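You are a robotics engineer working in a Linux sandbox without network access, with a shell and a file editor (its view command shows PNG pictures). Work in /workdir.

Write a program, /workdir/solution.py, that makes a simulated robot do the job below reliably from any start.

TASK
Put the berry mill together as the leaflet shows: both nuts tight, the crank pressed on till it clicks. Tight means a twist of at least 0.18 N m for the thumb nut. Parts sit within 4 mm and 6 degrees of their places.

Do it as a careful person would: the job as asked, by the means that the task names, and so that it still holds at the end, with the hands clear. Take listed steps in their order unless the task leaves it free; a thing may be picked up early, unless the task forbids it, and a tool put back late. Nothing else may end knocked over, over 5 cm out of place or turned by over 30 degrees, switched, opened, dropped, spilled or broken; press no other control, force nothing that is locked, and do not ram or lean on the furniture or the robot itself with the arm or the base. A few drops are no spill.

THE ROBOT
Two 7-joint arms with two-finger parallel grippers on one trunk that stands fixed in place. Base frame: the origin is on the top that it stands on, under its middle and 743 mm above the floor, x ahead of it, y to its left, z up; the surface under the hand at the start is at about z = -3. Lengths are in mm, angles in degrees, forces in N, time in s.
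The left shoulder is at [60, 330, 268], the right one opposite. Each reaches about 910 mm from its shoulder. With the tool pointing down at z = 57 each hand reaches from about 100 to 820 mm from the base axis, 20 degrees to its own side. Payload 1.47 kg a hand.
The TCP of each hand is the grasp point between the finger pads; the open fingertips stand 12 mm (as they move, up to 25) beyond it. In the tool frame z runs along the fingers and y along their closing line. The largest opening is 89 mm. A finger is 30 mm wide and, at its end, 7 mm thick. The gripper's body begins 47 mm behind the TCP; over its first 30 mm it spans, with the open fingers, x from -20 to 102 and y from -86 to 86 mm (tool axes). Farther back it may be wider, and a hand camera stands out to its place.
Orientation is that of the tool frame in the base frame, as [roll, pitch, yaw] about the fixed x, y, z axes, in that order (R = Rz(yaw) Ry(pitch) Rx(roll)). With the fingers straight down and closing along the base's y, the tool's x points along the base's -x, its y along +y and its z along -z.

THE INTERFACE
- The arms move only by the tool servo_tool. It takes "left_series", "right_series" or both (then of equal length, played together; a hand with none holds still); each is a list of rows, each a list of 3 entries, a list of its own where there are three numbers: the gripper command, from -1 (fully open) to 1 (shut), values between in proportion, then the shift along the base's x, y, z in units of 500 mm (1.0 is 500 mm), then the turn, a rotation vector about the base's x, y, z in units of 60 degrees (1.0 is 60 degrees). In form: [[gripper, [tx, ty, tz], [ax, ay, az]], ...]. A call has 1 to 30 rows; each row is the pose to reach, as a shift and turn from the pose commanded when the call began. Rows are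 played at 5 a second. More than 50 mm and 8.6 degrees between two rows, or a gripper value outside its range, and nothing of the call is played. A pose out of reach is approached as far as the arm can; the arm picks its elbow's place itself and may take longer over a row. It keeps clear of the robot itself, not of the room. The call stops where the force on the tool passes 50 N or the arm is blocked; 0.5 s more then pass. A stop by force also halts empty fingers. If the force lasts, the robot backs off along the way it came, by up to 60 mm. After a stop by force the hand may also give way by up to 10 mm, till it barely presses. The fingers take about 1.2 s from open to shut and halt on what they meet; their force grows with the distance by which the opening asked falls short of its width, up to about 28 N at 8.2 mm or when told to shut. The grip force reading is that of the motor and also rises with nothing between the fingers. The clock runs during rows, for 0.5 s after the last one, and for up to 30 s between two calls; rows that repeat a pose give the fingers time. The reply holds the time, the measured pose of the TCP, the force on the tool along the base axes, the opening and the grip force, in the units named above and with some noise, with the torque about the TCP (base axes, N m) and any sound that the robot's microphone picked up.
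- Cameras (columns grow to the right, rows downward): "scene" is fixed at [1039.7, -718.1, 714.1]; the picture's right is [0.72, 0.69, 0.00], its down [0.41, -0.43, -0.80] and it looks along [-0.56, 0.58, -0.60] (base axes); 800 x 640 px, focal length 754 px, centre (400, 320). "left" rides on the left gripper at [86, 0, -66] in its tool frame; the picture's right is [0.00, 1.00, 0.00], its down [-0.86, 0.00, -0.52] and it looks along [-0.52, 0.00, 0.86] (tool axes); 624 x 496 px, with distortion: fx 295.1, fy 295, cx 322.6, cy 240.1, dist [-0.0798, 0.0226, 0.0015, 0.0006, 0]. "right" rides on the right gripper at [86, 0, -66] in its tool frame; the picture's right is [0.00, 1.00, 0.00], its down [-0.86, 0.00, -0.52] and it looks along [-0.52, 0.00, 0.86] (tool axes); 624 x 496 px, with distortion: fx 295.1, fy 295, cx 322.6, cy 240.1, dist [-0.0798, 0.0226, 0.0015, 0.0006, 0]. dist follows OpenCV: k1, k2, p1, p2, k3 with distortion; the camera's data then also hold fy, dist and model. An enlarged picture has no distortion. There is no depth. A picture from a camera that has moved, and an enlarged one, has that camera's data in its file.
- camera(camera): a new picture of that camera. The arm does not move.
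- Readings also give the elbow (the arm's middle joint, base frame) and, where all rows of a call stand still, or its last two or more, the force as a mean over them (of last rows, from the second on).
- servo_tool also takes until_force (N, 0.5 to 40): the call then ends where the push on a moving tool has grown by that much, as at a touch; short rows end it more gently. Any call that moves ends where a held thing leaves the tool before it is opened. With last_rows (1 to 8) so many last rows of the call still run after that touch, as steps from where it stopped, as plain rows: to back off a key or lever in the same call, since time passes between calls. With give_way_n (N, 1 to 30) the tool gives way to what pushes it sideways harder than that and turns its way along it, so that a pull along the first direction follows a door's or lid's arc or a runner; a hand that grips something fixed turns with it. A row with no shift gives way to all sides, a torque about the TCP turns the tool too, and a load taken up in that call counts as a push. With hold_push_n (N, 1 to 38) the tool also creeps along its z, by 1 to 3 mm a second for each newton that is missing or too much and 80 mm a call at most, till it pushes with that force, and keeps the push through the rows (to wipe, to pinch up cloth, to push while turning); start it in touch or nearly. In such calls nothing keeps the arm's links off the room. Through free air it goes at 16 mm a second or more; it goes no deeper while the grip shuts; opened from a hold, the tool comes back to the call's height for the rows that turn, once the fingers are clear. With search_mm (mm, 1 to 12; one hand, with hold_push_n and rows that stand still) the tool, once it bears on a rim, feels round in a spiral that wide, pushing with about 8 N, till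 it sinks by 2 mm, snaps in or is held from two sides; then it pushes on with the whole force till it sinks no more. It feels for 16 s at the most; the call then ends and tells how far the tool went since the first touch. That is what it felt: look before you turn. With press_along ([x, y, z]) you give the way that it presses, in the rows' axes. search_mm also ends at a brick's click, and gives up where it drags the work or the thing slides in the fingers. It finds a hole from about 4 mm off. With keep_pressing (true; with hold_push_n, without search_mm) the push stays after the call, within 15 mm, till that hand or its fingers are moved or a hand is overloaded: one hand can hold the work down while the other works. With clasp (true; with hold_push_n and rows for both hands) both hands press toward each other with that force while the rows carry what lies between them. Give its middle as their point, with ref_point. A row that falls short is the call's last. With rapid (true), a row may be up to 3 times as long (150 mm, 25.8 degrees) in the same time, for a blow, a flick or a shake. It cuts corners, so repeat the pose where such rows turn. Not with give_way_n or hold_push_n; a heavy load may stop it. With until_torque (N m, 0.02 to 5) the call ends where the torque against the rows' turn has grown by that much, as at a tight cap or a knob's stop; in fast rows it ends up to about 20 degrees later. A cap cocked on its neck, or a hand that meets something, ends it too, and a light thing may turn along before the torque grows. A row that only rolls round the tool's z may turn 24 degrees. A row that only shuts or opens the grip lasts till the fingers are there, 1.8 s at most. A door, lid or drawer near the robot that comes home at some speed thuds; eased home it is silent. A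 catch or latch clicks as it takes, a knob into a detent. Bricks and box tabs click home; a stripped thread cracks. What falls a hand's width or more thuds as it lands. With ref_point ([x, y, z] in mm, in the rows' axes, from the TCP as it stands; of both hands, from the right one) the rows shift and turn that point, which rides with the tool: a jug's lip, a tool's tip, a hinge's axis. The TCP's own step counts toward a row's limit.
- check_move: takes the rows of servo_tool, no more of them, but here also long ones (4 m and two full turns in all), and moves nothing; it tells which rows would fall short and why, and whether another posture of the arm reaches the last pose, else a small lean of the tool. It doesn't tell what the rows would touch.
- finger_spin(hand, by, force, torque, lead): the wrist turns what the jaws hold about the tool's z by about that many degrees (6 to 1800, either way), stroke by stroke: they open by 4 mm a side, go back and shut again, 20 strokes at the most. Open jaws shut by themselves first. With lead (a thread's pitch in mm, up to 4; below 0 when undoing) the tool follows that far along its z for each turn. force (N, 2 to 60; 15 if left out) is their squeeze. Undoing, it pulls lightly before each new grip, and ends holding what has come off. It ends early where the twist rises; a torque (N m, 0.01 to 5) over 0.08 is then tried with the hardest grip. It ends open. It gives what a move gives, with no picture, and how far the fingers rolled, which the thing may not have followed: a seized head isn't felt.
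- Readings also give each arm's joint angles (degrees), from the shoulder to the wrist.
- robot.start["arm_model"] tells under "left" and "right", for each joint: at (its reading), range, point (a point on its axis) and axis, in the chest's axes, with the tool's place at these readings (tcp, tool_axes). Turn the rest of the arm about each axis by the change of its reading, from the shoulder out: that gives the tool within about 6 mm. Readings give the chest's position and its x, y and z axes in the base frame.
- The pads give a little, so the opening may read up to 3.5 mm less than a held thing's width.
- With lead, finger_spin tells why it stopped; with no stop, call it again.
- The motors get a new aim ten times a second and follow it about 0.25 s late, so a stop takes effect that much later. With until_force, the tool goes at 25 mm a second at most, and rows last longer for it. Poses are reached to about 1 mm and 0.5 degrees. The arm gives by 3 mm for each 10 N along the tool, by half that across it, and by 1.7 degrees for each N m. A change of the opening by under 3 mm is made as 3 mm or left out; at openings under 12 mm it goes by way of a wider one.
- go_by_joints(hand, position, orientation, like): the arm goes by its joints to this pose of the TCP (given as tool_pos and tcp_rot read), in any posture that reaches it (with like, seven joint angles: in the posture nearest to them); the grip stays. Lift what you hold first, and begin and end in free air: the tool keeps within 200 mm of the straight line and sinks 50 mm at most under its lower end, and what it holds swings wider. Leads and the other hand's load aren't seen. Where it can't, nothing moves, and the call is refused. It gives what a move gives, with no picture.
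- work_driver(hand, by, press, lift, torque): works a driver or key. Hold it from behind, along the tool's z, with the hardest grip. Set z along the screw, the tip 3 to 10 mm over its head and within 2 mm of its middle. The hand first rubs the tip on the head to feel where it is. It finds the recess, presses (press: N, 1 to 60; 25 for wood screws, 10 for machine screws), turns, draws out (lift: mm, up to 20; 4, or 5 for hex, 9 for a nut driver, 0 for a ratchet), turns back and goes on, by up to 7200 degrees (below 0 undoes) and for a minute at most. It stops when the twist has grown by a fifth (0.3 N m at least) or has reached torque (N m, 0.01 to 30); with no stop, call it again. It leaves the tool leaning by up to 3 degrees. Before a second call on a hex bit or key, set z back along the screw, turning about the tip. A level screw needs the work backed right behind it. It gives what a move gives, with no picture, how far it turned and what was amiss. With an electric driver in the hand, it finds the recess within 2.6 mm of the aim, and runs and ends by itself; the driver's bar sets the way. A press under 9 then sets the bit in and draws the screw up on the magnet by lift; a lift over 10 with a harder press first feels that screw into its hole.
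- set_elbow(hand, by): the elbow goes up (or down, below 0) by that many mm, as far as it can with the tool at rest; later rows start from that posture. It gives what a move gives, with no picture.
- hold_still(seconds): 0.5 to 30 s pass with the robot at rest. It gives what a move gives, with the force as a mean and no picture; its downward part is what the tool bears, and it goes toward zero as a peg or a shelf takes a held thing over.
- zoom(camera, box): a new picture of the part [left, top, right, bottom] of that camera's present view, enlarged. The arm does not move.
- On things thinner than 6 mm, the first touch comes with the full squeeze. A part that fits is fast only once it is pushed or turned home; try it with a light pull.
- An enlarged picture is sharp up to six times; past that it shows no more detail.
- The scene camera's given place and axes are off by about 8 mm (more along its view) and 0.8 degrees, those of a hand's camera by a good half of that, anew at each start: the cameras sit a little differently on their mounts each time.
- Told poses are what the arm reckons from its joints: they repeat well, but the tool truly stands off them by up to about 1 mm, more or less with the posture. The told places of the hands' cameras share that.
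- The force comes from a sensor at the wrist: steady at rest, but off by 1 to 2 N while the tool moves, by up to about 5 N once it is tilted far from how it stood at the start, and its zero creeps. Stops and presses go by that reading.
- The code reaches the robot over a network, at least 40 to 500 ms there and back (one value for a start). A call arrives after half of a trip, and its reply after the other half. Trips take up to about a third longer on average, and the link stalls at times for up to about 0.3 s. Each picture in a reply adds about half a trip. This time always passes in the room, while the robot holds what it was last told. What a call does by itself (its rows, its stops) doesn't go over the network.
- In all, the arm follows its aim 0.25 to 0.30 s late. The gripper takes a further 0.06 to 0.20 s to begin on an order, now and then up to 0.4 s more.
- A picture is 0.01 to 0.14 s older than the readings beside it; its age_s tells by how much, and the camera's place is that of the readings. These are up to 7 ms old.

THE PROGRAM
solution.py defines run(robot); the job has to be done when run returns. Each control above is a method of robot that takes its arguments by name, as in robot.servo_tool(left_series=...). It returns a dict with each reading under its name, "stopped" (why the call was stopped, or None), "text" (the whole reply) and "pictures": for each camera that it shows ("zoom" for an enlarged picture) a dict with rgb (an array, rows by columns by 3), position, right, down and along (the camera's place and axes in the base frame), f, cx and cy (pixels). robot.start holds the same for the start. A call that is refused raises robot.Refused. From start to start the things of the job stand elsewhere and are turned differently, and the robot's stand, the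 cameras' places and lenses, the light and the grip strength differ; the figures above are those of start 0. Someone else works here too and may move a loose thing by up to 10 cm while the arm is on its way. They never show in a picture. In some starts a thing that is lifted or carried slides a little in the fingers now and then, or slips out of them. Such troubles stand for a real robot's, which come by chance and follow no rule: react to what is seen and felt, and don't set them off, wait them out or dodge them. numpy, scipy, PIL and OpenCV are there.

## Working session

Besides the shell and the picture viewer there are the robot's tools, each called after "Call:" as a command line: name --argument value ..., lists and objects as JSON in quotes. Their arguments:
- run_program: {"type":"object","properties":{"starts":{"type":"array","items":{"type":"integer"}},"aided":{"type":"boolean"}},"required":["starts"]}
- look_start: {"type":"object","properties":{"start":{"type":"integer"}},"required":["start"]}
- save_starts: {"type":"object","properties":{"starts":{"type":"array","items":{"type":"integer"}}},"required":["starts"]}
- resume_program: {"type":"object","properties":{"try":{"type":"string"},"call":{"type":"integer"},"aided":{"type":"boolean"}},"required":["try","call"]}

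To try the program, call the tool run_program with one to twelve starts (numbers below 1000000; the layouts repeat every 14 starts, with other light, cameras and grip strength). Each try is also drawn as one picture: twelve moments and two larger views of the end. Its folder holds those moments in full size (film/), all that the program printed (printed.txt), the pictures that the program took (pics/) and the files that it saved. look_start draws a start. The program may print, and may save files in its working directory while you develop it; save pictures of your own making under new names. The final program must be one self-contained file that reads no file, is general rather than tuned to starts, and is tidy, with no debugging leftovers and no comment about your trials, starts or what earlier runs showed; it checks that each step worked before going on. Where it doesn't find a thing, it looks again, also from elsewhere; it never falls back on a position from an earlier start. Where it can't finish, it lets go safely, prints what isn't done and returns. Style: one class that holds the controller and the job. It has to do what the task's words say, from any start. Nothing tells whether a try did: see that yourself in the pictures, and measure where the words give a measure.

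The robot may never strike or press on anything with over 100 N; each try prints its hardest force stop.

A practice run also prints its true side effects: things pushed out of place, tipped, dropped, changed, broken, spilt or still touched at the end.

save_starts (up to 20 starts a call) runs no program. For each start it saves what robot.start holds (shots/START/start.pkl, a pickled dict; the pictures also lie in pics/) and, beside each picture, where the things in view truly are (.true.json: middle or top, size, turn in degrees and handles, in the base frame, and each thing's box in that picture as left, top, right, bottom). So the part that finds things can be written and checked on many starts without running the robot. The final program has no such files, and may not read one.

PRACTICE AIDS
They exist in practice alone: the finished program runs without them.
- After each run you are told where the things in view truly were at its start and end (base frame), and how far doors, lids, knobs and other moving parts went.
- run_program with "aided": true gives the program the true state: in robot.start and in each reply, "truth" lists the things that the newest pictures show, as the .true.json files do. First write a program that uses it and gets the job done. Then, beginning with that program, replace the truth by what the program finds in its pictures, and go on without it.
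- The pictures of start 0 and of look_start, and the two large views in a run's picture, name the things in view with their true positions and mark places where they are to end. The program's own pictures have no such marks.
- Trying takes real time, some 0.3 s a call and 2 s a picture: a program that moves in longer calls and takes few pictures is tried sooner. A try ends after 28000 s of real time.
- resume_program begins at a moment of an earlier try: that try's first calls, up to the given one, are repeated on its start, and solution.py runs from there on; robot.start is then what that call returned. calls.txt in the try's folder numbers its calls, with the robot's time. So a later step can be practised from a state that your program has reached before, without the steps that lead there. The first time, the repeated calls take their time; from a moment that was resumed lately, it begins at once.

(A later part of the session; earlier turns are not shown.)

```bash
cd /workdir && cat src/i_job.py src/z_run.py
```

```text
    # ------------------------------------------------ a site for the frame

    def strain(self, site, limit):
        """The cost of the hardest step with the frame at the site, whichever of its good sides a part is taken from;
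        inf if that is over the limit."""
        around = self.room + solid(thing for thing in self.things if thing.kind in dict(IN_CRADLE))
        parts = [next(thing for thing in self.things if thing.kind is kind) for kind, _ in STEPS]
        mill = [(self.frame.shape, site)] + [
            (part.shape, site @ self.sized(seats[len(seats) // 2])) for part, (_, seats) in zip(parts, STEPS)]
        hardest = 0.0
        for step in (0, *range(len(STEPS), 0, -1)):
            if step == len(STEPS):
                choices = [self.ways_to_press(site, mill + around)]
            else:
                ways = self.ways_to_fit(parts[step], STEPS[step][1], mill[:step + 1], around)
                choices = [[way for way in ways if way.grip.rotation[:, 2] @ down > 0]
                           for down, flips in parts[step].kind.faces if not flips]
            hardest = max(hardest, *(choice[0].cost if choice else np.inf for choice in choices))
            if hardest > limit:
                return np.inf
        return hardest

    def sweep_of(self, site):
        """The frame's base at places along its way to the site."""
        base = build([box((-100, 100), (-75, 75), (0, 120), BROWN)], self.scale)
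        return [(base, blend(self.frame.place, site, share)) for share in np.linspace(1, 0, 7, endpoint=False)]

    def in_the_way(self, things, bodies, room):
        return [thing for thing in things for points in [apply(thing.place, skin(thing.shape))]
                if body_gaps(points[None], np.zeros(len(points)), bodies)[0] < room]

    def choose_site(self):
        """A place to which the frame is easily drawn and where the work is easily done, or None."""
        start, space = self.frame.place, build(WORK_SPACE, self.scale)
        fixed = self.room[1:] + solid(thing for thing in self.things if thing.kind is CRADLE)
        rim = skin(build([box((-100, 100), (-75, 75), (4, 5), BROWN)], self.scale))
        room = min(body_gaps(apply(start, rim)[None], np.zeros(len(rim)), fixed)[0] - 1, 15)
        sites = []
        for offset, yaw in itertools.product(plan_grid((0, 0, 0), 7, 50.0), range(-180, 180, 20)):
            site = moved(start @ turn(Z, yaw), offset)
            if 250 < site[0, 3] < 750 and abs(site[1, 3]) < 400 and inside(self.outline, site[:3, 3]) > 150:
                swept = self.sweep_of(site)
                if body_gaps(carried(np.array([p for _, p in swept]), rim), np.zeros(len(rim)), fixed).min() > room:
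                    sites.append((np.linalg.norm(offset) / 150 + abs(yaw) / 60, swept + [(space, site)]))
        best, least, spare = None, np.inf, 40
        for effort, swept in sorted(sites, key=lambda pair: pair[0]):
            site, effort = swept[-1][1], effort + 0.5 * len(self.in_the_way(self.loose(), swept, 8))
            if spare and least - effort > 1.5:
                total = effort + self.strain(site, min(least - effort, HARDEST - 1))
                spare -= best is not None
                if total < least:
                    best, least = site, total
            elif not spare:
                break
        return best

    def drag(self, site):
        """Draws the frame, which is too heavy to lift, toward the site by one of its walls."""
        frame, ways = self.frame, []
        distance, angle = apart(frame.place, site)
        for share, hand in itertools.product((1.0, 0.5), HANDS):
            goal = blend(frame.place, site, share * min(1, 200 / (distance + 1), 60 / (angle + 1)))
            beyond = goal @ turn(Z, np.clip(gap(frame.place, goal)[5], -8, 8))
            places = [blend(frame.place, goal, part) for part in (0, 0.25, 0.5, 0.75)] + [beyond, goal]
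            options = []
            for grip in FRAME.grips:
                hold = self.hold_of(grip)
                at = frame.place @ hold
                chain = [moved(at @ shift(z=-60), 50 * Z), at @ shift(z=-60), at @ shift(z=-25), at]
                chain += [moved(place @ hold, 4 * Z) for place in places] + [goal @ hold, goal @ hold @ shift(z=-70)]
                options.append(Record(thing=frame, grip=grip, goal=goal, chain=np.array(chain),
                                      opening=self.spread(grip, 26), cost=6 * (1 - share)))
            ways += self.free_ways(hand, options, self.bodies(frame))
        way = self.begin(cheapest(ways))
        self.reach_for(way)
        if not self.glide(way.hand, *way.chain[4:7], speed=70, wait=0):
            self.glide(way.hand, *way.chain[7:-1], speed=70)
        self.set_grip(way.hand, way.opening)
        self.way_out[way.hand] = [self.aim[way.hand] @ shift(z=-70)]
        self.place_at(frame, self.tool(way.hand) @ inverse(self.hold_of(way.grip)))
        self.withdraw(way.hand)
        self.find_again(frame)

    def place_frame(self):
        """Sees to it that the frame stands where the hands can do every step."""
        site, space = None, build(WORK_SPACE, self.scale)
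        for _ in range(10):
            if self.strain(self.frame.place, HARDEST) <= HARDEST:
                self.keep_clear = [(space, self.frame.place)]
                return
            if site is None or max(apart(site, self.frame.place)) < 6:
                site = self.choose_site()
            if site is None:
                break
            self.keep_clear = self.sweep_of(site) + [(space, site)]
            for thing in self.in_the_way(self.loose(), self.keep_clear[:-1], 14):
                if thing.kind not in dict(IN_CRADLE):
                    self.relay(thing, self.ways_to_fit(thing, thing.kind.seats, [(self.frame.shape, site)], self.room))
            self.drag(site)
        raise RuntimeError("the frame cannot be brought to a place where it can be worked on")

    # ---------------------------------------------------------- the steps

    def fetch(self, kind, seats):
        """Picks up a part of the kind so that it can be fitted, moving it or others first if need be."""
        parts = [thing for thing in self.loose() if thing.kind is kind]
        for _ in range(5):
            puts = self.ways_to_fit_now(parts[0], seats, parts)
            ways = cheapest(way for part in parts for way in self.ways_to_fetch(part, part.place, puts))
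            if ways:
                return self.take(ways)
            if not (puts and any(self.relay(part, puts) for part in sorted(parts, key=self.flips))):
                self.make_room(parts[0], None if puts else seats)
        raise RuntimeError(f"the {kind.name} cannot be picked up for fitting")

    def make_room(self, part, seats):
        """Moves away a loose thing that keeps the hands from the seats or, without seats, from the part."""
        def opens(without):
            if seats:
                return self.ways_to_fit_now(part, seats, without)
            return any(self.ways_to_take(hand, part, part.place, part.kind.pinches, without) for hand in HANDS)

        spot = (self.frame if seats else part).place[:3, 3]
        others = sorted((thing for thing in self.loose() if thing is not part),
                        key=lambda thing: np.linalg.norm(thing.place[:3, 3] - spot))
        singly, jointly = [thing for thing in others if opens([thing])], others if opens(others) else []
        for thing in jointly[::-1]:
            rest = [each for each in jointly if each is not thing]
            jointly = rest if opens(rest) else jointly
        if not any(self.relay(thing) for thing in singly or jointly):
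            stuck = [*singly, *jointly, part][0] if seats else part
            stuck.lost = True
            if bottom(stuck.shape, stuck.place) < self.table + 30 and not (seats and stuck is part):
                self.draw_out(stuck)
            raise RuntimeError(f"the hands could not get at the {part.kind.name} or its seat")

    def insert(self, hand, seats):
        """Leads the held part into one of the seats, by sight and at the last by touch."""
        thing, kind = self.load[hand], self.load[hand].kind
        way = self.begin(way for grip in (self.grip_in_use(thing), thing.grip)
                         for way in self.ways_to_fit_now(thing, seats, hands=[hand], grips=[grip]))

        def sighted():
            self.sight(hand, self.frame, 3.0)
            self.check_hold(hand)
            return np.array([self.frame.place @ self.sized(shift(*offset) @ way.path.seat) @ turn(Z, way.twin)
                             @ inverse(thing.hold) for offset in kind.way])

        chain = sighted()
        for aside in (0, 0, 0) if kind.search else (0, -1.5, 1.5, -3, 3):
            self.way_out[hand] = [chain[0]]
            self.glide(hand, chain[1], speed=70)
            chain = sighted() @ shift(x=aside)
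            for step in range(1, len(chain) - 1):
                if self.touch(hand, chain[step], force=4):
                    break
                self.way_out[hand].insert(0, chain[step])
            else:
                if self.feel_in(hand, chain[-1], unit((chain[-1] - chain[-2])[:3, 3])):
                    return
            self.withdraw(hand)
        raise RuntimeError(f"the {kind.name} does not go into its seat")

    def feel_in(self, hand, goal, inward):
        """The last of a part's way, groping about if it stands on the seat's rim; tells whether it went in."""
        kind = self.load[hand].kind
        for push in (0, kind.search) if kind.search else (0,):
            if not self.touch(hand, moved(goal, kind.feel * inward), speed=12) and kind is CRANK:
                raise RuntimeError("the crank's hub has not met the shaft")
            if push:
                self.glide(hand, self.aim[hand], wait=3, hold_push_n=push, search_mm=4, press_along=inward.tolist())
            missing = (goal - self.unloaded(hand))[:3, 3] @ inward
            if missing < kind.short and (kind is not NUT or self.start_thread(hand)):
                if kind is PAN:
                    self.touch(hand, moved(self.aim[hand], -10 * Z - 3 * inward), speed=8)
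                    self.touch(hand, moved(self.aim[hand], 0.5 * Z + 5 * inward), speed=5)
                return True
        return False

    def start_thread(self, hand):
        """Gives the held nut half a turn on its stud; tells whether it then withstands a light pull."""
        start = self.aim[hand]
        self.glide(hand, start @ turn(Z, STROKE), speed=200, hold_push_n=3)
        self.glide(hand, self.aim[hand])
        if self.touch(hand, moved(self.aim[hand], 5 * Z), speed=8):
            return True
        self.glide(hand, moved(start, 5 * Z), speed=200)
        return False

    def put_in(self, kind, seats):
        """Sets a part of the kind into one of the seats; returns that part."""
        hand = self.fetch(kind, seats)
        part, self.load[hand].seats = self.load[hand], seats
        self.insert(hand, seats)
        self.release(hand)
        if kind is NUT:
            self.note_seated(part)
        elif not self.check_seat(part, hand):
            raise RuntimeError(f"the {kind.name} is not in its seat")
        return part

    def tighten(self, nut):
        """Turns a nut down its stud, stroke by stroke, till it is tight on its cap."""
        way = self.begin(cheapest(way for hand in HANDS for way in self.ways_to_take(
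            hand, nut, nut.place, NUT.grips, after=NUT.after)))
        self.reach_for(way)
        hand, start = way.hand, self.aim[way.hand]
        for _ in range(22):
            reply = self.call("finger_spin", hand=hand, by=STROKE, force=15, torque=NUT_TORQUE, lead=1.0)
            self.aim[hand], self.opening[hand] = self.tool(hand), self.width(hand)
            self.way_out[hand] = [self.aim[hand] @ shift(z=-60)]
            if "torque asked for" in (reply["stopped"] or ""):
                break
            start = pose((start[:3, 3] + self.aim[hand][:3, 3]) / 2, start[:3, :3])
            start[2, 3] = self.aim[hand][2, 3] - 0.2
            self.glide(hand, start @ turn(Z, STROKE / 2), start, speed=230)
        else:
            self.miss(nut, "does not get tight")
        self.withdraw(hand)
        self.check_seat(nut, hand)
        self.note_seated(nut)
        if nut.lost or nut.seat[2, 3] > nut.seats[0][2, 3] + 4:
            raise RuntimeError("the nut is not down on its cap")

    def fit(self, kind, seats):
        """Does what is left of one of the leaflet's steps."""
        part = next((part for part in self.mill() if part.seats is seats), None) or self.put_in(kind, seats)
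        if kind is NUT:
            self.tighten(part)
        if kind is CRANK:
            self.press_on(part)

    def begin_press(self, pushes):
        """Brings both hands to the start of one of the pushes, in whichever order that works; returns that push."""
        for push in pushes[:3]:
            for first, second in itertools.permutations((push.brace, push)):
                with contextlib.suppress(RuntimeError):
                    self.begin([first])
                    self.begin([second], alone=False)
                    return push
        raise RuntimeError("the hands find no free way to press the crank on")

    def press_on(self, crank):
        """Presses the crank on till it clicks, while the other hand holds the frame from the far side."""
        push = self.begin_press(self.ways_to_press(self.frame.place, self.bodies(), crank.seat[0, 3]))
        brace, axis = push.brace, self.frame.place[:3, 0]
        self.heard.clear()
        for way, toward in ((brace, axis), (push, -axis)):
            self.way_out[way.hand] = [way.chain[1], way.chain[0]]
            self.glide(way.hand, way.chain[1] @ shift(z=-45))
            if self.touch(way.hand, way.chain[1], force=5):
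                self.miss(crank, "or the frame is in the fingers' way")
            if not self.touch(way.hand, moved(way.chain[1], (24 + crank.kind.play[0]) * toward), speed=10):
                self.miss(crank, "or the frame is not met by the fingers")
        for force in (8, 14, 20, 26, 32, 38, 38):
            if not self.clicked():
                self.glide(push.hand, self.aim[push.hand], wait=5, hold_push_n=force, press_along=(-axis).tolist())
        self.glide(push.hand, push.chain[1], speed=40)
        self.aim[push.hand] = self.unloaded(push.hand)
        self.withdraw(push.hand)
        self.withdraw(brace.hand)
        if not self.clicked():
            self.miss(crank, "has not clicked")

    def clicked(self):
        return any(word in sound for sound in self.heard for word in ("snap", "click"))

    # ------------------------------------------------------ the whole job

    def free_hands(self):
        for hand in HANDS:
            self.withdraw(hand)
            if self.load[hand]:
                self.set_down(hand)

    def persist(self, step, *arguments, attempts=14):
        """Does a step; after a mishap, frees the hands, finds what was lost and tries again."""
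        for _ in range(attempts):
            try:
                self.free_hands()
                for thing in self.things:
                    if thing.lost:
                        self.find_again(thing)
                return step(*arguments)
            except self.mishaps as mishap:
                print(f"Trouble: {mishap}.")
        raise RuntimeError("a step keeps failing")

    def stand_clear(self):
        """Lets go of everything, safely, and folds the arms away."""
        for hand in HANDS:
            with contextlib.suppress(*self.mishaps):
                self.free_hands()
            with contextlib.suppress(*self.mishaps):
                self.lower(hand)
        for hand in [*self.rest] * 2:
            with contextlib.suppress(*self.mishaps):
                self.make_way_for(other(hand))

    def build_mill(self):
        to_do = [f"fitting the {kind.name}" for kind, _ in STEPS]
        try:
            self.survey()
            self.persist(self.place_frame, attempts=5)
            for kind, seats in STEPS:
                self.persist(self.fit, kind, seats)
                to_do.pop(0)
        except self.mishaps as trouble:
            print(f"Giving up: {trouble}.")
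        finally:
            self.stand_clear()
            print("Not done: " + ", ".join(to_do) + "." if to_do else "The mill is put together.")


def run(robot):
    MillBuilder(robot).build_mill()
```

```bash
cd /workdir && cp solution.py final_v5.py && rm -rf src_ctx14 && cp -r src src_ctx14 && cat endchk.py && df -h /workdir | tail -1
```

```text
# usage: lines "start: name x y z yaw; ..." on stdin ; frame first
import sys,numpy as np
for line in sys.stdin:
    if not line.strip(): continue
    s,rest=line.split(':');it=[p.split() for p in rest.split(';')]
    f=np.array(it[0][1:],float);a=np.radians(f[3]);R=np.array([[np.cos(a),np.sin(a),0],[-np.sin(a),np.cos(a),0],[0,0,1]])
    print(s,' '.join(f"{p[0]}{np.round(R@(np.array(p[1:4],float)-f[:3])).astype(int).tolist()}".replace(' ','')+(f"y{(float(p[4])-f[3]+45)%90-45:.0f}" if len(p)>4 else '') for p in it[1:]))
/dev/vda        252G   20G   62G  25% /
```

Call:
run_program --starts '[3122,3123,3124,3125,3126,3127,3128]'

```text
start 3122: the program ran to its end; ended at 1089 s after 475 calls; force stops 0; side effects: none; picture: runs/059_start3122/film.png
truly, at the start (base frame, mm): mill frame middle [406.0, 66.0, 64.0], turned -68.0 degrees; juice pan middle [608.0, -75.0, 14.0], turned 23.0 degrees; long-shafted roller middle [179.0, -104.0, 22.0], turned -105.0 degrees; short-shafted roller middle [183.0, -36.0, 22.0], turned -105.0 degrees; bearing cap middle [406.0, -130.0, 10.0], turned 32.0 degrees; bearing cap middle [146.0, 101.0, 10.0], turned -63.0 degrees; wooden hopper middle [829.0, -193.0, 39.0], turned -172.0 degrees; thumb nut middle [47.0, 247.0, 5.0], turned -119.0 degrees; thumb nut middle [201.0, 201.0, 5.0], turned 113.0 degrees; crank middle [664.0, 87.0, 8.0], turned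 -1.0 degrees; leaflet middle [367.0, 331.0, 130.0], turned -4.0 degrees; roller cradle middle [174.0, -70.0, 7.0], turned -15.0 degrees
truly, at the end (base frame, mm): mill frame middle [405.0, 66.0, 64.0], turned -68.0 degrees; juice pan middle [389.0, 60.0, 28.0], turned -68.0 degrees; long-shafted roller middle [391.0, 47.0, 91.0], turned -158.0 degrees; short-shafted roller middle [423.0, 73.0, 91.0], turned 22.0 degrees; bearing cap middle [383.0, 119.0, 110.0], turned 112.0 degrees; bearing cap middle [426.0, 12.0, 110.0], turned -68.0 degrees; wooden hopper middle [405.0, 66.0, 133.0], turned -68.0 degrees; thumb nut middle [427.0, 12.0, 131.0], turned -113.0 degrees; thumb nut middle [383.0, 120.0, 131.0], turned -179.0 degrees; crank middle [431.0, -51.0, 61.0], turned 25.0 degrees
Trouble: the nut has slipped out of the fingers.
Trouble: the nut has been moved.
The mill is put together.

start 3123: the program ran to its end; ended at 1150 s after 494 calls; force stops 0; side effects: none; picture: runs/059_start3123/film.png
truly, at the start (base frame, mm): mill frame middle [244.0, 314.0, 67.0], turned -94.0 degrees; juice pan middle [155.0, 69.0, 16.0], turned -151.0 degrees; long-shafted roller middle [356.0, 517.0, 25.0], turned -163.0 degrees; short-shafted roller middle [417.0, 551.0, 25.0], turned -163.0 degrees; bearing cap middle [401.0, 161.0, 13.0], turned 166.0 degrees; bearing cap middle [106.0, 477.0, 13.0], turned 139.0 degrees; wooden hopper middle [286.0, -164.0, 42.0], turned 142.0 degrees; thumb nut middle [515.0, 546.0, 7.0], turned -178.0 degrees; thumb nut middle [399.0, 259.0, 7.0], turned 128.0 degrees; crank middle [546.0, 13.0, 10.0], turned -108.0 degrees; leaflet middle [636.0, 297.0, 125.0], turned -89.0 degrees
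truly, at the end (base frame, mm): mill frame middle [346.0, 167.0, 67.0], turned -73.0 degrees; juice pan middle [329.0, 163.0, 30.0], turned -73.0 degrees; long-shafted roller middle [330.0, 149.0, 94.0], turned -163.0 degrees; short-shafted roller middle [365.0, 172.0, 94.0], turned 17.0 degrees; bearing cap middle [329.0, 223.0, 114.0], turned -73.0 degrees; bearing cap middle [364.0, 110.0, 114.0], turned 107.0 degrees; wooden hopper middle [346.0, 166.0, 137.0], turned -72.0 degrees; thumb nut middle [328.0, 223.0, 134.0], turned -31.0 degrees; thumb nut middle [363.0, 110.0, 134.0], turned -124.0 degrees; crank middle [362.0, 47.0, 64.0], turned 19.0 degrees; roller cradle middle [382.0, 540.0, 9.0], turned -73.0 degrees
The mill is put together.

start 3124: the program ran to its end; ended at 1082 s after 486 calls; force stops 0; side effects: none; picture: runs/059_start3124/film.png
truly, at the start (base frame, mm): mill frame middle [482.0, -92.0, 63.0], turned 94.0 degrees; juice pan middle [342.0, 125.0, 10.0], turned -15.0 degrees; long-shafted roller middle [755.0, 61.0, 19.0], turned 53.0 degrees; short-shafted roller middle [723.0, -5.0, 19.0], turned 53.0 degrees; bearing cap middle [668.0, -223.0, 6.0], turned 8.0 degrees; bearing cap middle [749.0, -131.0, 6.0], turned 136.0 degrees; wooden hopper middle [136.0, 7.0, 37.0], turned 175.0 degrees; thumb nut middle [650.0, -309.0, 1.0], turned 115.0 degrees; thumb nut middle [676.0, -134.0, 1.0], turned 77.0 degrees; crank middle [270.0, -92.0, 4.0], turned 169.0 degrees; leaflet middle [535.0, -443.0, 118.0], turned 175.0 degrees
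truly, at the end (base frame, mm): mill frame middle [482.0, -92.0, 63.0], turned 94.0 degrees; juice pan middle [499.0, -90.0, 25.0], turned 94.0 degrees; long-shafted roller middle [501.0, -77.0, 92.0], turned 5.0 degrees; short-shafted roller middle [461.0, -94.0, 92.0], turned 4.0 degrees; bearing cap middle [487.0, -153.0, 112.0], turned -85.0 degrees; bearing cap middle [478.0, -30.0, 112.0], turned 94.0 degrees; wooden hopper middle [483.0, -93.0, 137.0], turned 95.0 degrees; thumb nut middle [477.0, -30.0, 134.0], turned -49.0 degrees; thumb nut middle [487.0, -153.0, 134.0], turned -107.0 degrees; crank middle [492.0, 34.0, 60.0], turned -174.0 degrees
Trouble: the cap has slipped out of the fingers.
The mill is put together.

start 3125: the program ran to its end; ended at 958 s after 436 calls; force stops 0; side effects: none; picture: runs/059_start3125/film.png
truly, at the start (base frame, mm): mill frame middle [427.0, 68.0, 59.0], turned 50.0 degrees; juice pan middle [138.0, 161.0, 9.0], turned 24.0 degrees; long-shafted roller middle [545.0, 431.0, 18.0], turned 154.0 degrees; short-shafted roller middle [612.0, 414.0, 18.0], turned 154.0 degrees; bearing cap middle [553.0, 212.0, 5.0], turned 30.0 degrees; bearing cap middle [313.0, 350.0, 5.0], turned -37.0 degrees; wooden hopper middle [95.0, -130.0, 35.0], turned -169.0 degrees; thumb nut middle [571.0, 563.0, 0.0], turned -45.0 degrees; thumb nut middle [689.0, 211.0, 0.0], turned -51.0 degrees; crank middle [229.0, -34.0, 3.0], turned -125.0 degrees; roller cradle middle [580.0, 430.0, 2.0], turned -116.0 degrees
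truly, at the end (base frame, mm): mill frame middle [380.0, 115.0, 59.0], turned 48.0 degrees; juice pan middle [391.0, 103.0, 23.0], turned 48.0 degrees; long-shafted roller middle [403.0, 111.0, 87.0], turned -43.0 degrees; short-shafted roller middle [365.0, 129.0, 87.0], turned 138.0 degrees; bearing cap middle [341.0, 72.0, 106.0], turned 48.0 degrees; bearing cap middle [419.0, 158.0, 106.0], turned -132.0 degrees; wooden hopper middle [380.0, 116.0, 129.0], turned -132.0 degrees; thumb nut middle [420.0, 159.0, 127.0], turned -30.0 degrees; thumb nut middle [340.0, 72.0, 127.0], turned 2.0 degrees; crank middle [475.0, 189.0, 56.0], turned 147.0 degrees
The mill is put together.

start 3126: the program ran to its end; ended at 1057 s after 414 calls; force stops 0; side effects: none; picture: runs/059_start3126/film.png
truly, at the start (base frame, mm): mill frame middle [390.0, -177.0, 69.0], turned 30.0 degrees; juice pan middle [418.0, -416.0, 16.0], turned -27.0 degrees; long-shafted roller middle [140.0, -88.0, 25.0], turned -114.0 degrees; short-shafted roller middle [155.0, -17.0, 25.0], turned -114.0 degrees; bearing cap middle [317.0, 168.0, 13.0], turned -113.0 degrees; bearing cap middle [271.0, -2.0, 13.0], turned 38.0 degrees; wooden hopper middle [565.0, -656.0, 43.0], turned -133.0 degrees; thumb nut middle [292.0, 54.0, 7.0], turned -59.0 degrees; thumb nut middle [218.0, 144.0, 7.0], turned -16.0 degrees; crank middle [511.0, -287.0, 10.0], turned -54.0 degrees; roller cradle middle [140.0, -51.0, 9.0], turned -24.0 degrees; leaflet middle [648.0, -6.0, 129.0], turned -45.0 degrees
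truly, at the end (base frame, mm): mill frame middle [388.0, -177.0, 69.0], turned 31.0 degrees; juice pan middle [396.0, -193.0, 31.0], turned 31.0 degrees; long-shafted roller middle [410.0, -189.0, 97.0], turned -60.0 degrees; short-shafted roller middle [378.0, -159.0, 97.0], turned 120.0 degrees; bearing cap middle [441.0, -146.0, 117.0], turned -150.0 degrees; bearing cap middle [337.0, -208.0, 117.0], turned 30.0 degrees; wooden hopper middle [389.0, -177.0, 141.0], turned -150.0 degrees; thumb nut middle [336.0, -208.0, 138.0], turned 64.0 degrees; thumb nut middle [441.0, -146.0, 138.0], turned 33.0 degrees; crank middle [505.0, -133.0, 66.0], turned 122.0 degrees
The mill is put together.

start 3127: the program ran to its end; ended at 1114 s after 470 calls; force stops 0; side effects: none; picture: runs/059_start3127/film.png
truly, at the start (base frame, mm): mill frame middle [481.0, 83.0, 67.0], turned -165.0 degrees; juice pan middle [638.0, -198.0, 14.0], turned 61.0 degrees; long-shafted roller middle [237.0, -124.0, 23.0], turned -78.0 degrees; short-shafted roller middle [207.0, -57.0, 23.0], turned -78.0 degrees; bearing cap middle [474.0, -147.0, 10.0], turned -91.0 degrees; bearing cap middle [211.0, 90.0, 10.0], turned 61.0 degrees; wooden hopper middle [900.0, 121.0, 41.0], turned -137.0 degrees; thumb nut middle [424.0, 221.0, 5.0], turned -57.0 degrees; thumb nut middle [280.0, 162.0, 5.0], turned 53.0 degrees; crank middle [695.0, 223.0, 8.0], turned 5.0 degrees; leaflet middle [411.0, 362.0, 134.0], turned 2.0 degrees; roller cradle middle [215.0, -94.0, 7.0], turned 12.0 degrees
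truly, at the end (base frame, mm): mill frame middle [574.0, 47.0, 67.0], turned -158.0 degrees; juice pan middle [569.0, 64.0, 29.0], turned -159.0 degrees; long-shafted roller middle [555.0, 61.0, 96.0], turned 112.0 degrees; short-shafted roller middle [583.0, 28.0, 96.0], turned -69.0 degrees; bearing cap middle [631.0, 69.0, 116.0], turned -158.0 degrees; bearing cap middle [516.0, 24.0, 116.0], turned 22.0 degrees; wooden hopper middle [575.0, 48.0, 141.0], turned -159.0 degrees; thumb nut middle [632.0, 70.0, 138.0], turned -108.0 degrees; thumb nut middle [517.0, 24.0, 138.0], turned -62.0 degrees; crank middle [451.0, 20.0, 64.0], turned -53.0 degrees
The mill is put together.

start 3128: the program ran to its end; ended at 1514 s after 608 calls; force stops 0; side effects: none; picture: runs/059_start3128/film.png
truly, at the start (base frame, mm): mill frame middle [319.0, 249.0, 61.0], turned 177.0 degrees; juice pan middle [176.0, -64.0, 8.0], turned -81.0 degrees; long-shafted roller middle [215.0, 503.0, 17.0], turned 167.0 degrees; short-shafted roller middle [288.0, 501.0, 17.0], turned 167.0 degrees; bearing cap middle [552.0, 439.0, 4.0], turned -122.0 degrees; bearing cap middle [101.0, 147.0, 4.0], turned -169.0 degrees; wooden hopper middle [427.0, -263.0, 35.0], turned 88.0 degrees; thumb nut middle [312.0, 390.0, -1.0], turned -174.0 degrees; thumb nut middle [410.0, 447.0, -1.0], turned 15.0 degrees; crank middle [383.0, -45.0, 1.0], turned -59.0 degrees; leaflet middle [568.0, 132.0, 131.0], turned -87.0 degrees; roller cradle middle [251.0, 509.0, 0.0], turned -103.0 degrees
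truly, at the end (base frame, mm): mill frame middle [330.0, 110.0, 61.0], turned 151.0 degrees; juice pan middle [338.0, 125.0, 23.0], turned 151.0 degrees; long-shafted roller middle [329.0, 134.0, 89.0], turned -119.0 degrees; short-shafted roller middle [320.0, 91.0, 89.0], turned 61.0 degrees; bearing cap middle [276.0, 140.0, 109.0], turned 151.0 degrees; bearing cap middle [382.0, 80.0, 109.0], turned 152.0 degrees; wooden hopper middle [329.0, 109.0, 133.0], turned -29.0 degrees; thumb nut middle [276.0, 140.0, 130.0], turned -159.0 degrees; thumb nut middle [383.0, 80.0, 130.0], turned 3.0 degrees; crank middle [232.0, 188.0, 58.0], turned -117.0 degrees; roller cradle middle [252.0, 509.0, 0.0], turned -103.0 degrees
Trouble: the cap has slipped out of the fingers.
Trouble: the hands could not get at the cap or its seat.
The mill is put together.
```

```bash
cd /workdir && python endchk.py <<'E'
3122: f 405 66 64 -68; pan 389 60 28 -68; L 391 47 91; S 423 73 91; cap 383 119 110 112; cap 426 12 110 -68; hop 405 66 133 -68; nut 427 12 131; nut 383 120 131; cr 431 -51 61 25
3123: f 346 167 67 -73; pan 329 163 30 -73; L 330 149 94; S 365 172 94; cap 329 223 114 -73; cap 364 110 114 107; hop 346 166 137 -72; nut 328 223 134; nut 363 110 134; cr 362 47 64 19
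3124: f 482 -92 63 94; pan 499 -90 25 94; L 501 -77 92; S 461 -94 92; cap 487 -153 112 -85; cap 478 -30 112 94; hop 483 -93 137 95; nut 477 -30 134; nut 487 -153 134; cr 492 34 60 -174
3125: f 380 115 59 48; pan 391 103 23 48; L 403 111 87; S 365 129 87; cap 341 72 106 48; cap 419 158 106 -132; hop 380 116 129 -132; nut 420 159 127; nut 340 72 127; cr 475 189 56 147
3126: f 388 -177 69 31; pan 396 -193 31 31; L 410 -189 97; S 378 -159 97; cap 441 -146 117 -150; cap 337 -208 117 30; hop 389 -177 141 -150; nut 336 -208 138; nut 441 -146 138; cr 505 -133 66 122
3127: f 574 47 67 -158; pan 569 64 29 -159; L 555 61 96; S 583 28 96; cap 631 69 116 -158; cap 516 24 116 22; hop 575 48 141 -159; nut 632 70 138; nut 517 24 138; cr 451 20 64 -53
3128: f 330 110 61 151; pan 338 125 23 151; L 329 134 89; S 320 91 89; cap 276 140 109 151; cap 382 80 109 152; hop 329 109 133 -29; nut 276 140 130; nut 383 80 130; cr 232 188 58 -117
E
for s in 3122 3123 3124 3125 3126 3127 3128; do echo $s $(grep -c -i "torque asked" runs/059_start$s/calls.txt) $(grep -c -i "snap\|click" runs/059_start$s/calls.txt); done; head -c 600 runs/059_start3128/calls.txt
```

```text
3122 pan[0,-17,-36]y0 L[12,-20,27] S[0,19,27] cap[-57,-1,46]y0 cap[58,-1,46]y0 hop[0,0,69]y0 nut[58,0,67] nut[-58,0,67] cr[118,-20,-3]y3
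3123 pan[-1,-17,-37]y0 L[13,-21,27] S[1,20,27] cap[-59,0,47]y0 cap[60,1,47]y0 hop[1,0,70]y1 nut[-59,-1,67] nut[59,0,67] cr[119,-20,-3]y2
3124 pan[1,-17,-38]y0 L[14,-20,29] S[-1,21,29] cap[-61,-1,49]y1 cap[62,0,49]y0 hop[-1,-1,74]y1 nut[62,1,71] nut[-61,-1,71] cr[125,-19,-3]y2
3125 pan[-2,-16,-36]y0 L[12,-20,28] S[0,21,28] cap[-58,0,47]y0 cap[58,0,47]y0 hop[1,1,70]y0 nut[59,0,68] nut[-59,1,68] cr[119,-21,-3]y9
3126 pan[-1,-18,-38]y0 L[13,-22,28] S[1,21,28] cap[61,-1,48]y-1 cap[-60,0,48]y-1 hop[1,-1,72]y-1 nut[-61,0,69] nut[61,-1,69] cr[123,-23,-3]y1
3127 pan[-2,-18,-38]y-1 L[12,-20,29] S[-1,21,29] cap[-61,1,49]y0 cap[62,0,49]y0 hop[-1,-1,74]y-1 nut[-62,0,71] nut[61,0,71] cr[124,-21,-3]y15
3128 pan[0,-17,-38]y0 L[13,-21,28] S[0,21,28] cap[62,0,48]y0 cap[-60,1,48]y1 hop[0,1,72]y0 nut[62,0,69] nut[-61,1,69] cr[124,-21,-3]y2
3122 0 0
3123 0 0
3124 0 0
3125 0 0
3126 0 0
3127 0 0
3128 0 0
1 0.2 s zoom
2 0.6 s zoom
3 0.9 s zoom
4 4.8 s go_by_joints
5 8.5 s go_by_joints
6 8.7 s zoom
7 11.8 s go_by_joints
8 12.0 s zoom
9 15.8 s go_by_joints
10 16.0 s zoom
11 18.5 s go_by_joints
12 20.6 s go_by_joints
13 22.9 s go_by_joints
14 23.1 s zoom
15 25.5 s go_by_joints
16 25.8 s zoom
17 29.2 s go_by_joints
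18 29.4 s zoom
19 36.7 s go_by_joints
20 36.9 s zoom
21 37.3 s zoom
22 39.6 s go_by_joints
23 39.8 s zoom
24 40.2 s zoom
25 42.6 s go_by_joints
26 44.8 s go_by_joints
27 45.0 s zoom
28 45.4 s zoom
29 47.7 s go_by_joints
30 47.9 s zoom
31 48.3 s zoom
32 51.2 s go_by_joints
33 53.5 s go_by
```

View /workdir/runs/059_start3128/film.png

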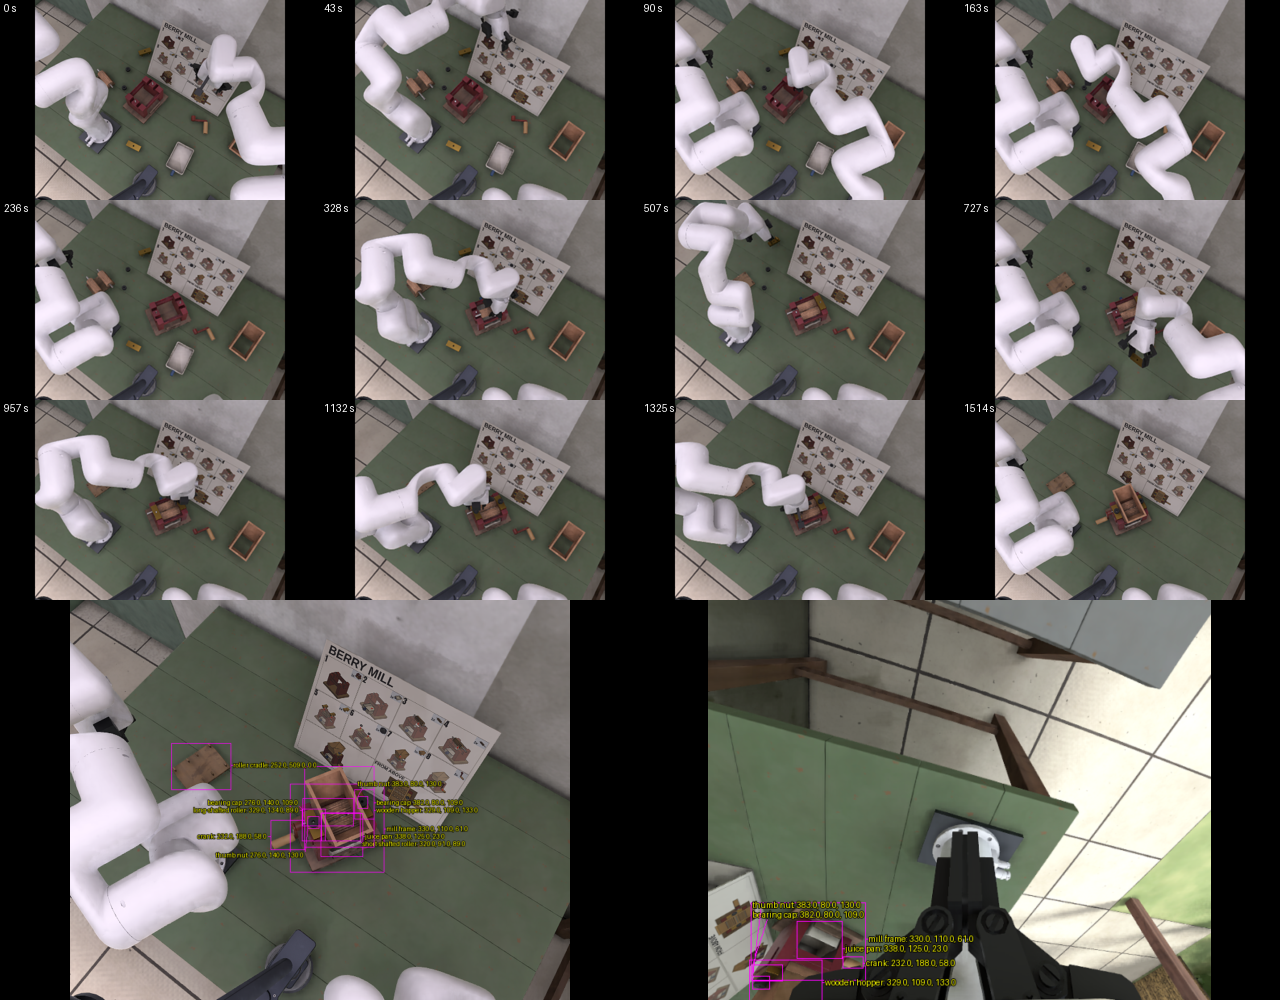

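Call:
run_program --starts '[3129,3130,3131,3132,3133,3134,3135]'

```text
start 3129: the program ran to its end; ended at 1298 s after 524 calls; force stops 0; side effects: none; picture: runs/060_start3129/film.png
truly, at the start (base frame, mm): mill frame middle [404.0, 14.0, 68.0], turned 46.0 degrees; juice pan middle [272.0, 144.0, 15.0], turned 46.0 degrees; long-shafted roller middle [507.0, 390.0, 25.0], turned 130.0 degrees; short-shafted roller middle [564.0, 345.0, 25.0], turned 130.0 degrees; bearing cap middle [347.0, 199.0, 12.0], turned 49.0 degrees; bearing cap middle [292.0, 367.0, 12.0], turned 59.0 degrees; wooden hopper middle [139.0, -83.0, 42.0], turned -51.0 degrees; thumb nut middle [519.0, 106.0, 6.0], turned -15.0 degrees; thumb nut middle [682.0, 446.0, 6.0], turned 26.0 degrees; crank middle [274.0, -128.0, 9.0], turned -141.0 degrees; leaflet middle [593.0, -99.0, 135.0], turned -137.0 degrees; roller cradle middle [540.0, 374.0, 8.0], turned -140.0 degrees
truly, at the end (base frame, mm): mill frame middle [356.0, 103.0, 68.0], turned 41.0 degrees; juice pan middle [366.0, 89.0, 30.0], turned 41.0 degrees; long-shafted roller middle [379.0, 96.0, 96.0], turned -49.0 degrees; short-shafted roller middle [343.0, 119.0, 96.0], turned 131.0 degrees; bearing cap middle [310.0, 64.0, 116.0], turned 41.0 degrees; bearing cap middle [401.0, 142.0, 116.0], turned 41.0 degrees; wooden hopper middle [356.0, 103.0, 140.0], turned -139.0 degrees; thumb nut middle [310.0, 63.0, 137.0], turned -63.0 degrees; thumb nut middle [402.0, 143.0, 137.0], turned -21.0 degrees; crank middle [461.0, 169.0, 65.0], turned -59.0 degrees
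Trouble: the open fingers do not get round the cap.
The mill is put together.

start 3130: the program ran to its end; ended at 1172 s after 485 calls; force stops 0; side effects: none; picture: runs/060_start3130/film.png
truly, at the start (base frame, mm): mill frame middle [491.0, -247.0, 66.0], turned 8.0 degrees; juice pan middle [603.0, -43.0, 15.0], turned 129.0 degrees; long-shafted roller middle [277.0, -122.0, 24.0], turned -84.0 degrees; short-shafted roller middle [255.0, -56.0, 24.0], turned -84.0 degrees; bearing cap middle [412.0, -42.0, 12.0], turned -56.0 degrees; bearing cap middle [189.0, 75.0, 12.0], turned 18.0 degrees; wooden hopper middle [912.0, -210.0, 41.0], turned -112.0 degrees; thumb nut middle [329.0, -276.0, 6.0], turned -137.0 degrees; thumb nut middle [540.0, 95.0, 6.0], turned 21.0 degrees; crank middle [851.0, -69.0, 9.0], turned -6.0 degrees; leaflet middle [613.0, 232.0, 127.0], turned -7.0 degrees; roller cradle middle [259.0, -91.0, 8.0], turned 6.0 degrees
truly, at the end (base frame, mm): mill frame middle [489.0, -248.0, 66.0], turned 7.0 degrees; juice pan middle [492.0, -264.0, 29.0], turned 7.0 degrees; long-shafted roller middle [504.0, -266.0, 93.0], turned -83.0 degrees; short-shafted roller middle [488.0, -228.0, 93.0], turned -83.0 degrees; bearing cap middle [431.0, -255.0, 113.0], turned -173.0 degrees; bearing cap middle [547.0, -240.0, 113.0], turned -173.0 degrees; wooden hopper middle [489.0, -247.0, 136.0], turned -173.0 degrees; thumb nut middle [547.0, -240.0, 133.0], turned 1.0 degrees; thumb nut middle [431.0, -255.0, 133.0], turned 173.0 degrees; crank middle [609.0, -252.0, 63.0], turned 101.0 degrees
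Trouble: the pan has slipped out of the fingers.
Trouble: the pan is stuck.
Trouble: the open fingers do not get round the cap.
The mill is put together.

start 3131: the program ran to its end; ended at 1309 s after 535 calls; force stops 0; side effects: none; picture: runs/060_start3131/film.png
truly, at the start (base frame, mm): mill frame middle [157.0, -66.0, 65.0], turned -108.0 degrees; juice pan middle [372.0, -201.0, 15.0], turned 122.0 degrees; long-shafted roller middle [189.0, 137.0, 24.0], turned -164.0 degrees; short-shafted roller middle [251.0, 169.0, 24.0], turned -164.0 degrees; bearing cap middle [337.0, 155.0, 11.0], turned -19.0 degrees; bearing cap middle [429.0, 63.0, 11.0], turned -158.0 degrees; wooden hopper middle [189.0, -540.0, 41.0], turned 178.0 degrees; thumb nut middle [489.0, -35.0, 6.0], turned 18.0 degrees; thumb nut middle [270.0, -113.0, 6.0], turned 98.0 degrees; crank middle [256.0, -379.0, 9.0], turned -74.0 degrees; roller cradle middle [216.0, 159.0, 8.0], turned -74.0 degrees; leaflet middle [620.0, -234.0, 131.0], turned -107.0 degrees
truly, at the end (base frame, mm): mill frame middle [291.0, -104.0, 65.0], turned -131.0 degrees; juice pan middle [279.0, -92.0, 29.0], turned -131.0 degrees; long-shafted roller middle [268.0, -100.0, 93.0], turned 139.0 degrees; short-shafted roller middle [307.0, -116.0, 93.0], turned -41.0 degrees; bearing cap middle [253.0, -148.0, 112.0], turned 48.0 degrees; bearing cap middle [330.0, -59.0, 112.0], turned -131.0 degrees; wooden hopper middle [292.0, -104.0, 136.0], turned -131.0 degrees; thumb nut middle [330.0, -59.0, 133.0], turned -154.0 degrees; thumb nut middle [253.0, -148.0, 133.0], turned -151.0 degrees; crank middle [199.0, -180.0, 62.0], turned 136.0 degrees
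Trouble: the nut has slipped out of the fingers.
Trouble: the pan has slipped out of the fingers.
The mill is put together.

start 3132: the program ran to its end; ended at 1264 s after 547 calls; force stops 0; side effects: none; picture: runs/060_start3132/film.png
truly, at the start (base frame, mm): mill frame middle [149.0, 70.0, 62.0], turned 106.0 degrees; juice pan middle [369.0, -387.0, 13.0], turned -92.0 degrees; long-shafted roller middle [198.0, 307.0, 21.0], turned -163.0 degrees; short-shafted roller middle [258.0, 341.0, 21.0], turned -163.0 degrees; bearing cap middle [379.0, 247.0, 9.0], turned -2.0 degrees; bearing cap middle [448.0, 198.0, 9.0], turned -134.0 degrees; wooden hopper middle [474.0, 23.0, 38.0], turned -51.0 degrees; thumb nut middle [524.0, 258.0, 4.0], turned -58.0 degrees; thumb nut middle [379.0, 579.0, 4.0], turned 138.0 degrees; crank middle [402.0, -217.0, 7.0], turned -107.0 degrees; leaflet middle [682.0, 114.0, 124.0], turned -83.0 degrees; roller cradle middle [224.0, 330.0, 6.0], turned -73.0 degrees
truly, at the end (base frame, mm): mill frame middle [278.0, 18.0, 62.0], turned 89.0 degrees; juice pan middle [294.0, 17.0, 27.0], turned 89.0 degrees; long-shafted roller middle [298.0, 29.0, 89.0], turned -1.0 degrees; short-shafted roller middle [259.0, 17.0, 89.0], turned -1.0 degrees; bearing cap middle [280.0, 74.0, 108.0], turned 89.0 degrees; bearing cap middle [277.0, -40.0, 108.0], turned -92.0 degrees; wooden hopper middle [278.0, 18.0, 131.0], turned -91.0 degrees; thumb nut middle [280.0, 75.0, 128.0], turned -115.0 degrees; thumb nut middle [277.0, -40.0, 128.0], turned 21.0 degrees; crank middle [300.0, 133.0, 59.0], turned -8.0 degrees; roller cradle middle [225.0, 330.0, 6.0], turned -73.0 degrees
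Trouble: the pan is not where it was.
Trouble: the long roller has slipped out of the fingers.
Trouble: the long roller has slipped out of the fingers.
The mill is put together.

start 3133: the program ran to its end; ended at 1048 s after 456 calls; force stops 0; side effects: none; picture: runs/060_start3133/film.png
truly, at the start (base frame, mm): mill frame middle [522.0, -68.0, 65.0], turned 170.0 degrees; juice pan middle [556.0, -292.0, 16.0], turned 22.0 degrees; long-shafted roller middle [220.0, -71.0, 25.0], turned -101.0 degrees; short-shafted roller middle [219.0, -3.0, 25.0], turned -101.0 degrees; bearing cap middle [129.0, 129.0, 12.0], turned 151.0 degrees; bearing cap middle [260.0, 133.0, 12.0], turned 110.0 degrees; wooden hopper middle [845.0, -254.0, 41.0], turned 143.0 degrees; thumb nut middle [506.0, 92.0, 7.0], turned -141.0 degrees; thumb nut middle [309.0, -235.0, 7.0], turned -121.0 degrees; crank middle [730.0, -113.0, 10.0], turned 17.0 degrees; leaflet middle [536.0, 246.0, 130.0], turned -21.0 degrees; roller cradle middle [213.0, -38.0, 9.0], turned -11.0 degrees
truly, at the end (base frame, mm): mill frame middle [525.0, -68.0, 65.0], turned 169.0 degrees; juice pan middle [526.0, -51.0, 30.0], turned 170.0 degrees; long-shafted roller middle [516.0, -47.0, 92.0], turned 80.0 degrees; short-shafted roller middle [522.0, -87.0, 92.0], turned -101.0 degrees; bearing cap middle [469.0, -57.0, 111.0], turned 169.0 degrees; bearing cap middle [582.0, -78.0, 111.0], turned 169.0 degrees; wooden hopper middle [526.0, -67.0, 134.0], turned 170.0 degrees; thumb nut middle [581.0, -78.0, 131.0], turned -145.0 degrees; thumb nut middle [468.0, -57.0, 131.0], turned -90.0 degrees; crank middle [414.0, -28.0, 63.0], turned 77.0 degrees
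Trouble: the long roller has slipped out of the fingers.
The mill is put together.

start 3134: the program ran to its end; ended at 1184 s after 502 calls; force stops 0; side effects: none; picture: runs/060_start3134/film.png
truly, at the start (base frame, mm): mill frame middle [355.0, -199.0, 62.0], turned -85.0 degrees; juice pan middle [469.0, -398.0, 12.0], turned -15.0 degrees; long-shafted roller middle [122.0, -81.0, 21.0], turned -158.0 degrees; short-shafted roller middle [180.0, -41.0, 21.0], turned -158.0 degrees; bearing cap middle [23.0, 148.0, 8.0], turned -62.0 degrees; bearing cap middle [320.0, 16.0, 8.0], turned -128.0 degrees; wooden hopper middle [604.0, -566.0, 38.0], turned -135.0 degrees; thumb nut middle [276.0, 97.0, 3.0], turned -115.0 degrees; thumb nut middle [363.0, 49.0, 3.0], turned 78.0 degrees; crank middle [693.0, -88.0, 5.0], turned -60.0 degrees; leaflet middle [505.0, 165.0, 128.0], turned -39.0 degrees; roller cradle middle [147.0, -55.0, 5.0], turned -68.0 degrees
truly, at the end (base frame, mm): mill frame middle [443.0, -196.0, 62.0], turned -83.0 degrees; juice pan middle [426.0, -198.0, 26.0], turned -83.0 degrees; long-shafted roller middle [425.0, -211.0, 90.0], turned -173.0 degrees; short-shafted roller middle [463.0, -194.0, 90.0], turned -173.0 degrees; bearing cap middle [451.0, -255.0, 109.0], turned 97.0 degrees; bearing cap middle [436.0, -138.0, 109.0], turned -83.0 degrees; wooden hopper middle [444.0, -197.0, 133.0], turned -83.0 degrees; thumb nut middle [450.0, -255.0, 130.0], turned 176.0 degrees; thumb nut middle [436.0, -138.0, 130.0], turned 72.0 degrees; crank middle [437.0, -316.0, 60.0], turned -173.0 degrees
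Trouble: the left arm was stopped on its way.
Trouble: the cap has slipped out of the fingers.
The mill is put together.

start 3135: the program ran to its end; ended at 999 s after 436 calls; force stops 0; side effects: none; picture: runs/060_start3135/film.png
truly, at the start (base frame, mm): mill frame middle [502.0, -193.0, 62.0], turned 142.0 degrees; juice pan middle [733.0, -144.0, 9.0], turned -28.0 degrees; long-shafted roller middle [174.0, -41.0, 18.0], turned -134.0 degrees; short-shafted roller middle [213.0, 22.0, 18.0], turned -134.0 degrees; bearing cap middle [444.0, 21.0, 5.0], turned -66.0 degrees; bearing cap middle [132.0, 190.0, 5.0], turned 105.0 degrees; wooden hopper middle [913.0, -158.0, 36.0], turned -163.0 degrees; thumb nut middle [592.0, 73.0, -1.0], turned -53.0 degrees; thumb nut middle [366.0, 7.0, -1.0], turned 44.0 degrees; crank middle [722.0, 21.0, 2.0], turned 1.0 degrees; leaflet middle [559.0, 248.0, 120.0], turned -18.0 degrees; roller cradle middle [187.0, -6.0, 1.0], turned -44.0 degrees
truly, at the end (base frame, mm): mill frame middle [503.0, -192.0, 62.0], turned 142.0 degrees; juice pan middle [514.0, -178.0, 24.0], turned 142.0 degrees; long-shafted roller middle [505.0, -168.0, 91.0], turned 52.0 degrees; short-shafted roller middle [490.0, -209.0, 91.0], turned 52.0 degrees; bearing cap middle [552.0, -231.0, 111.0], turned -38.0 degrees; bearing cap middle [454.0, -155.0, 111.0], turned 142.0 degrees; wooden hopper middle [503.0, -192.0, 136.0], turned 142.0 degrees; thumb nut middle [454.0, -155.0, 133.0], turned -58.0 degrees; thumb nut middle [552.0, -230.0, 133.0], turned 37.0 degrees; crank middle [417.0, -99.0, 59.0], turned -126.0 degrees
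The mill is put together.
```

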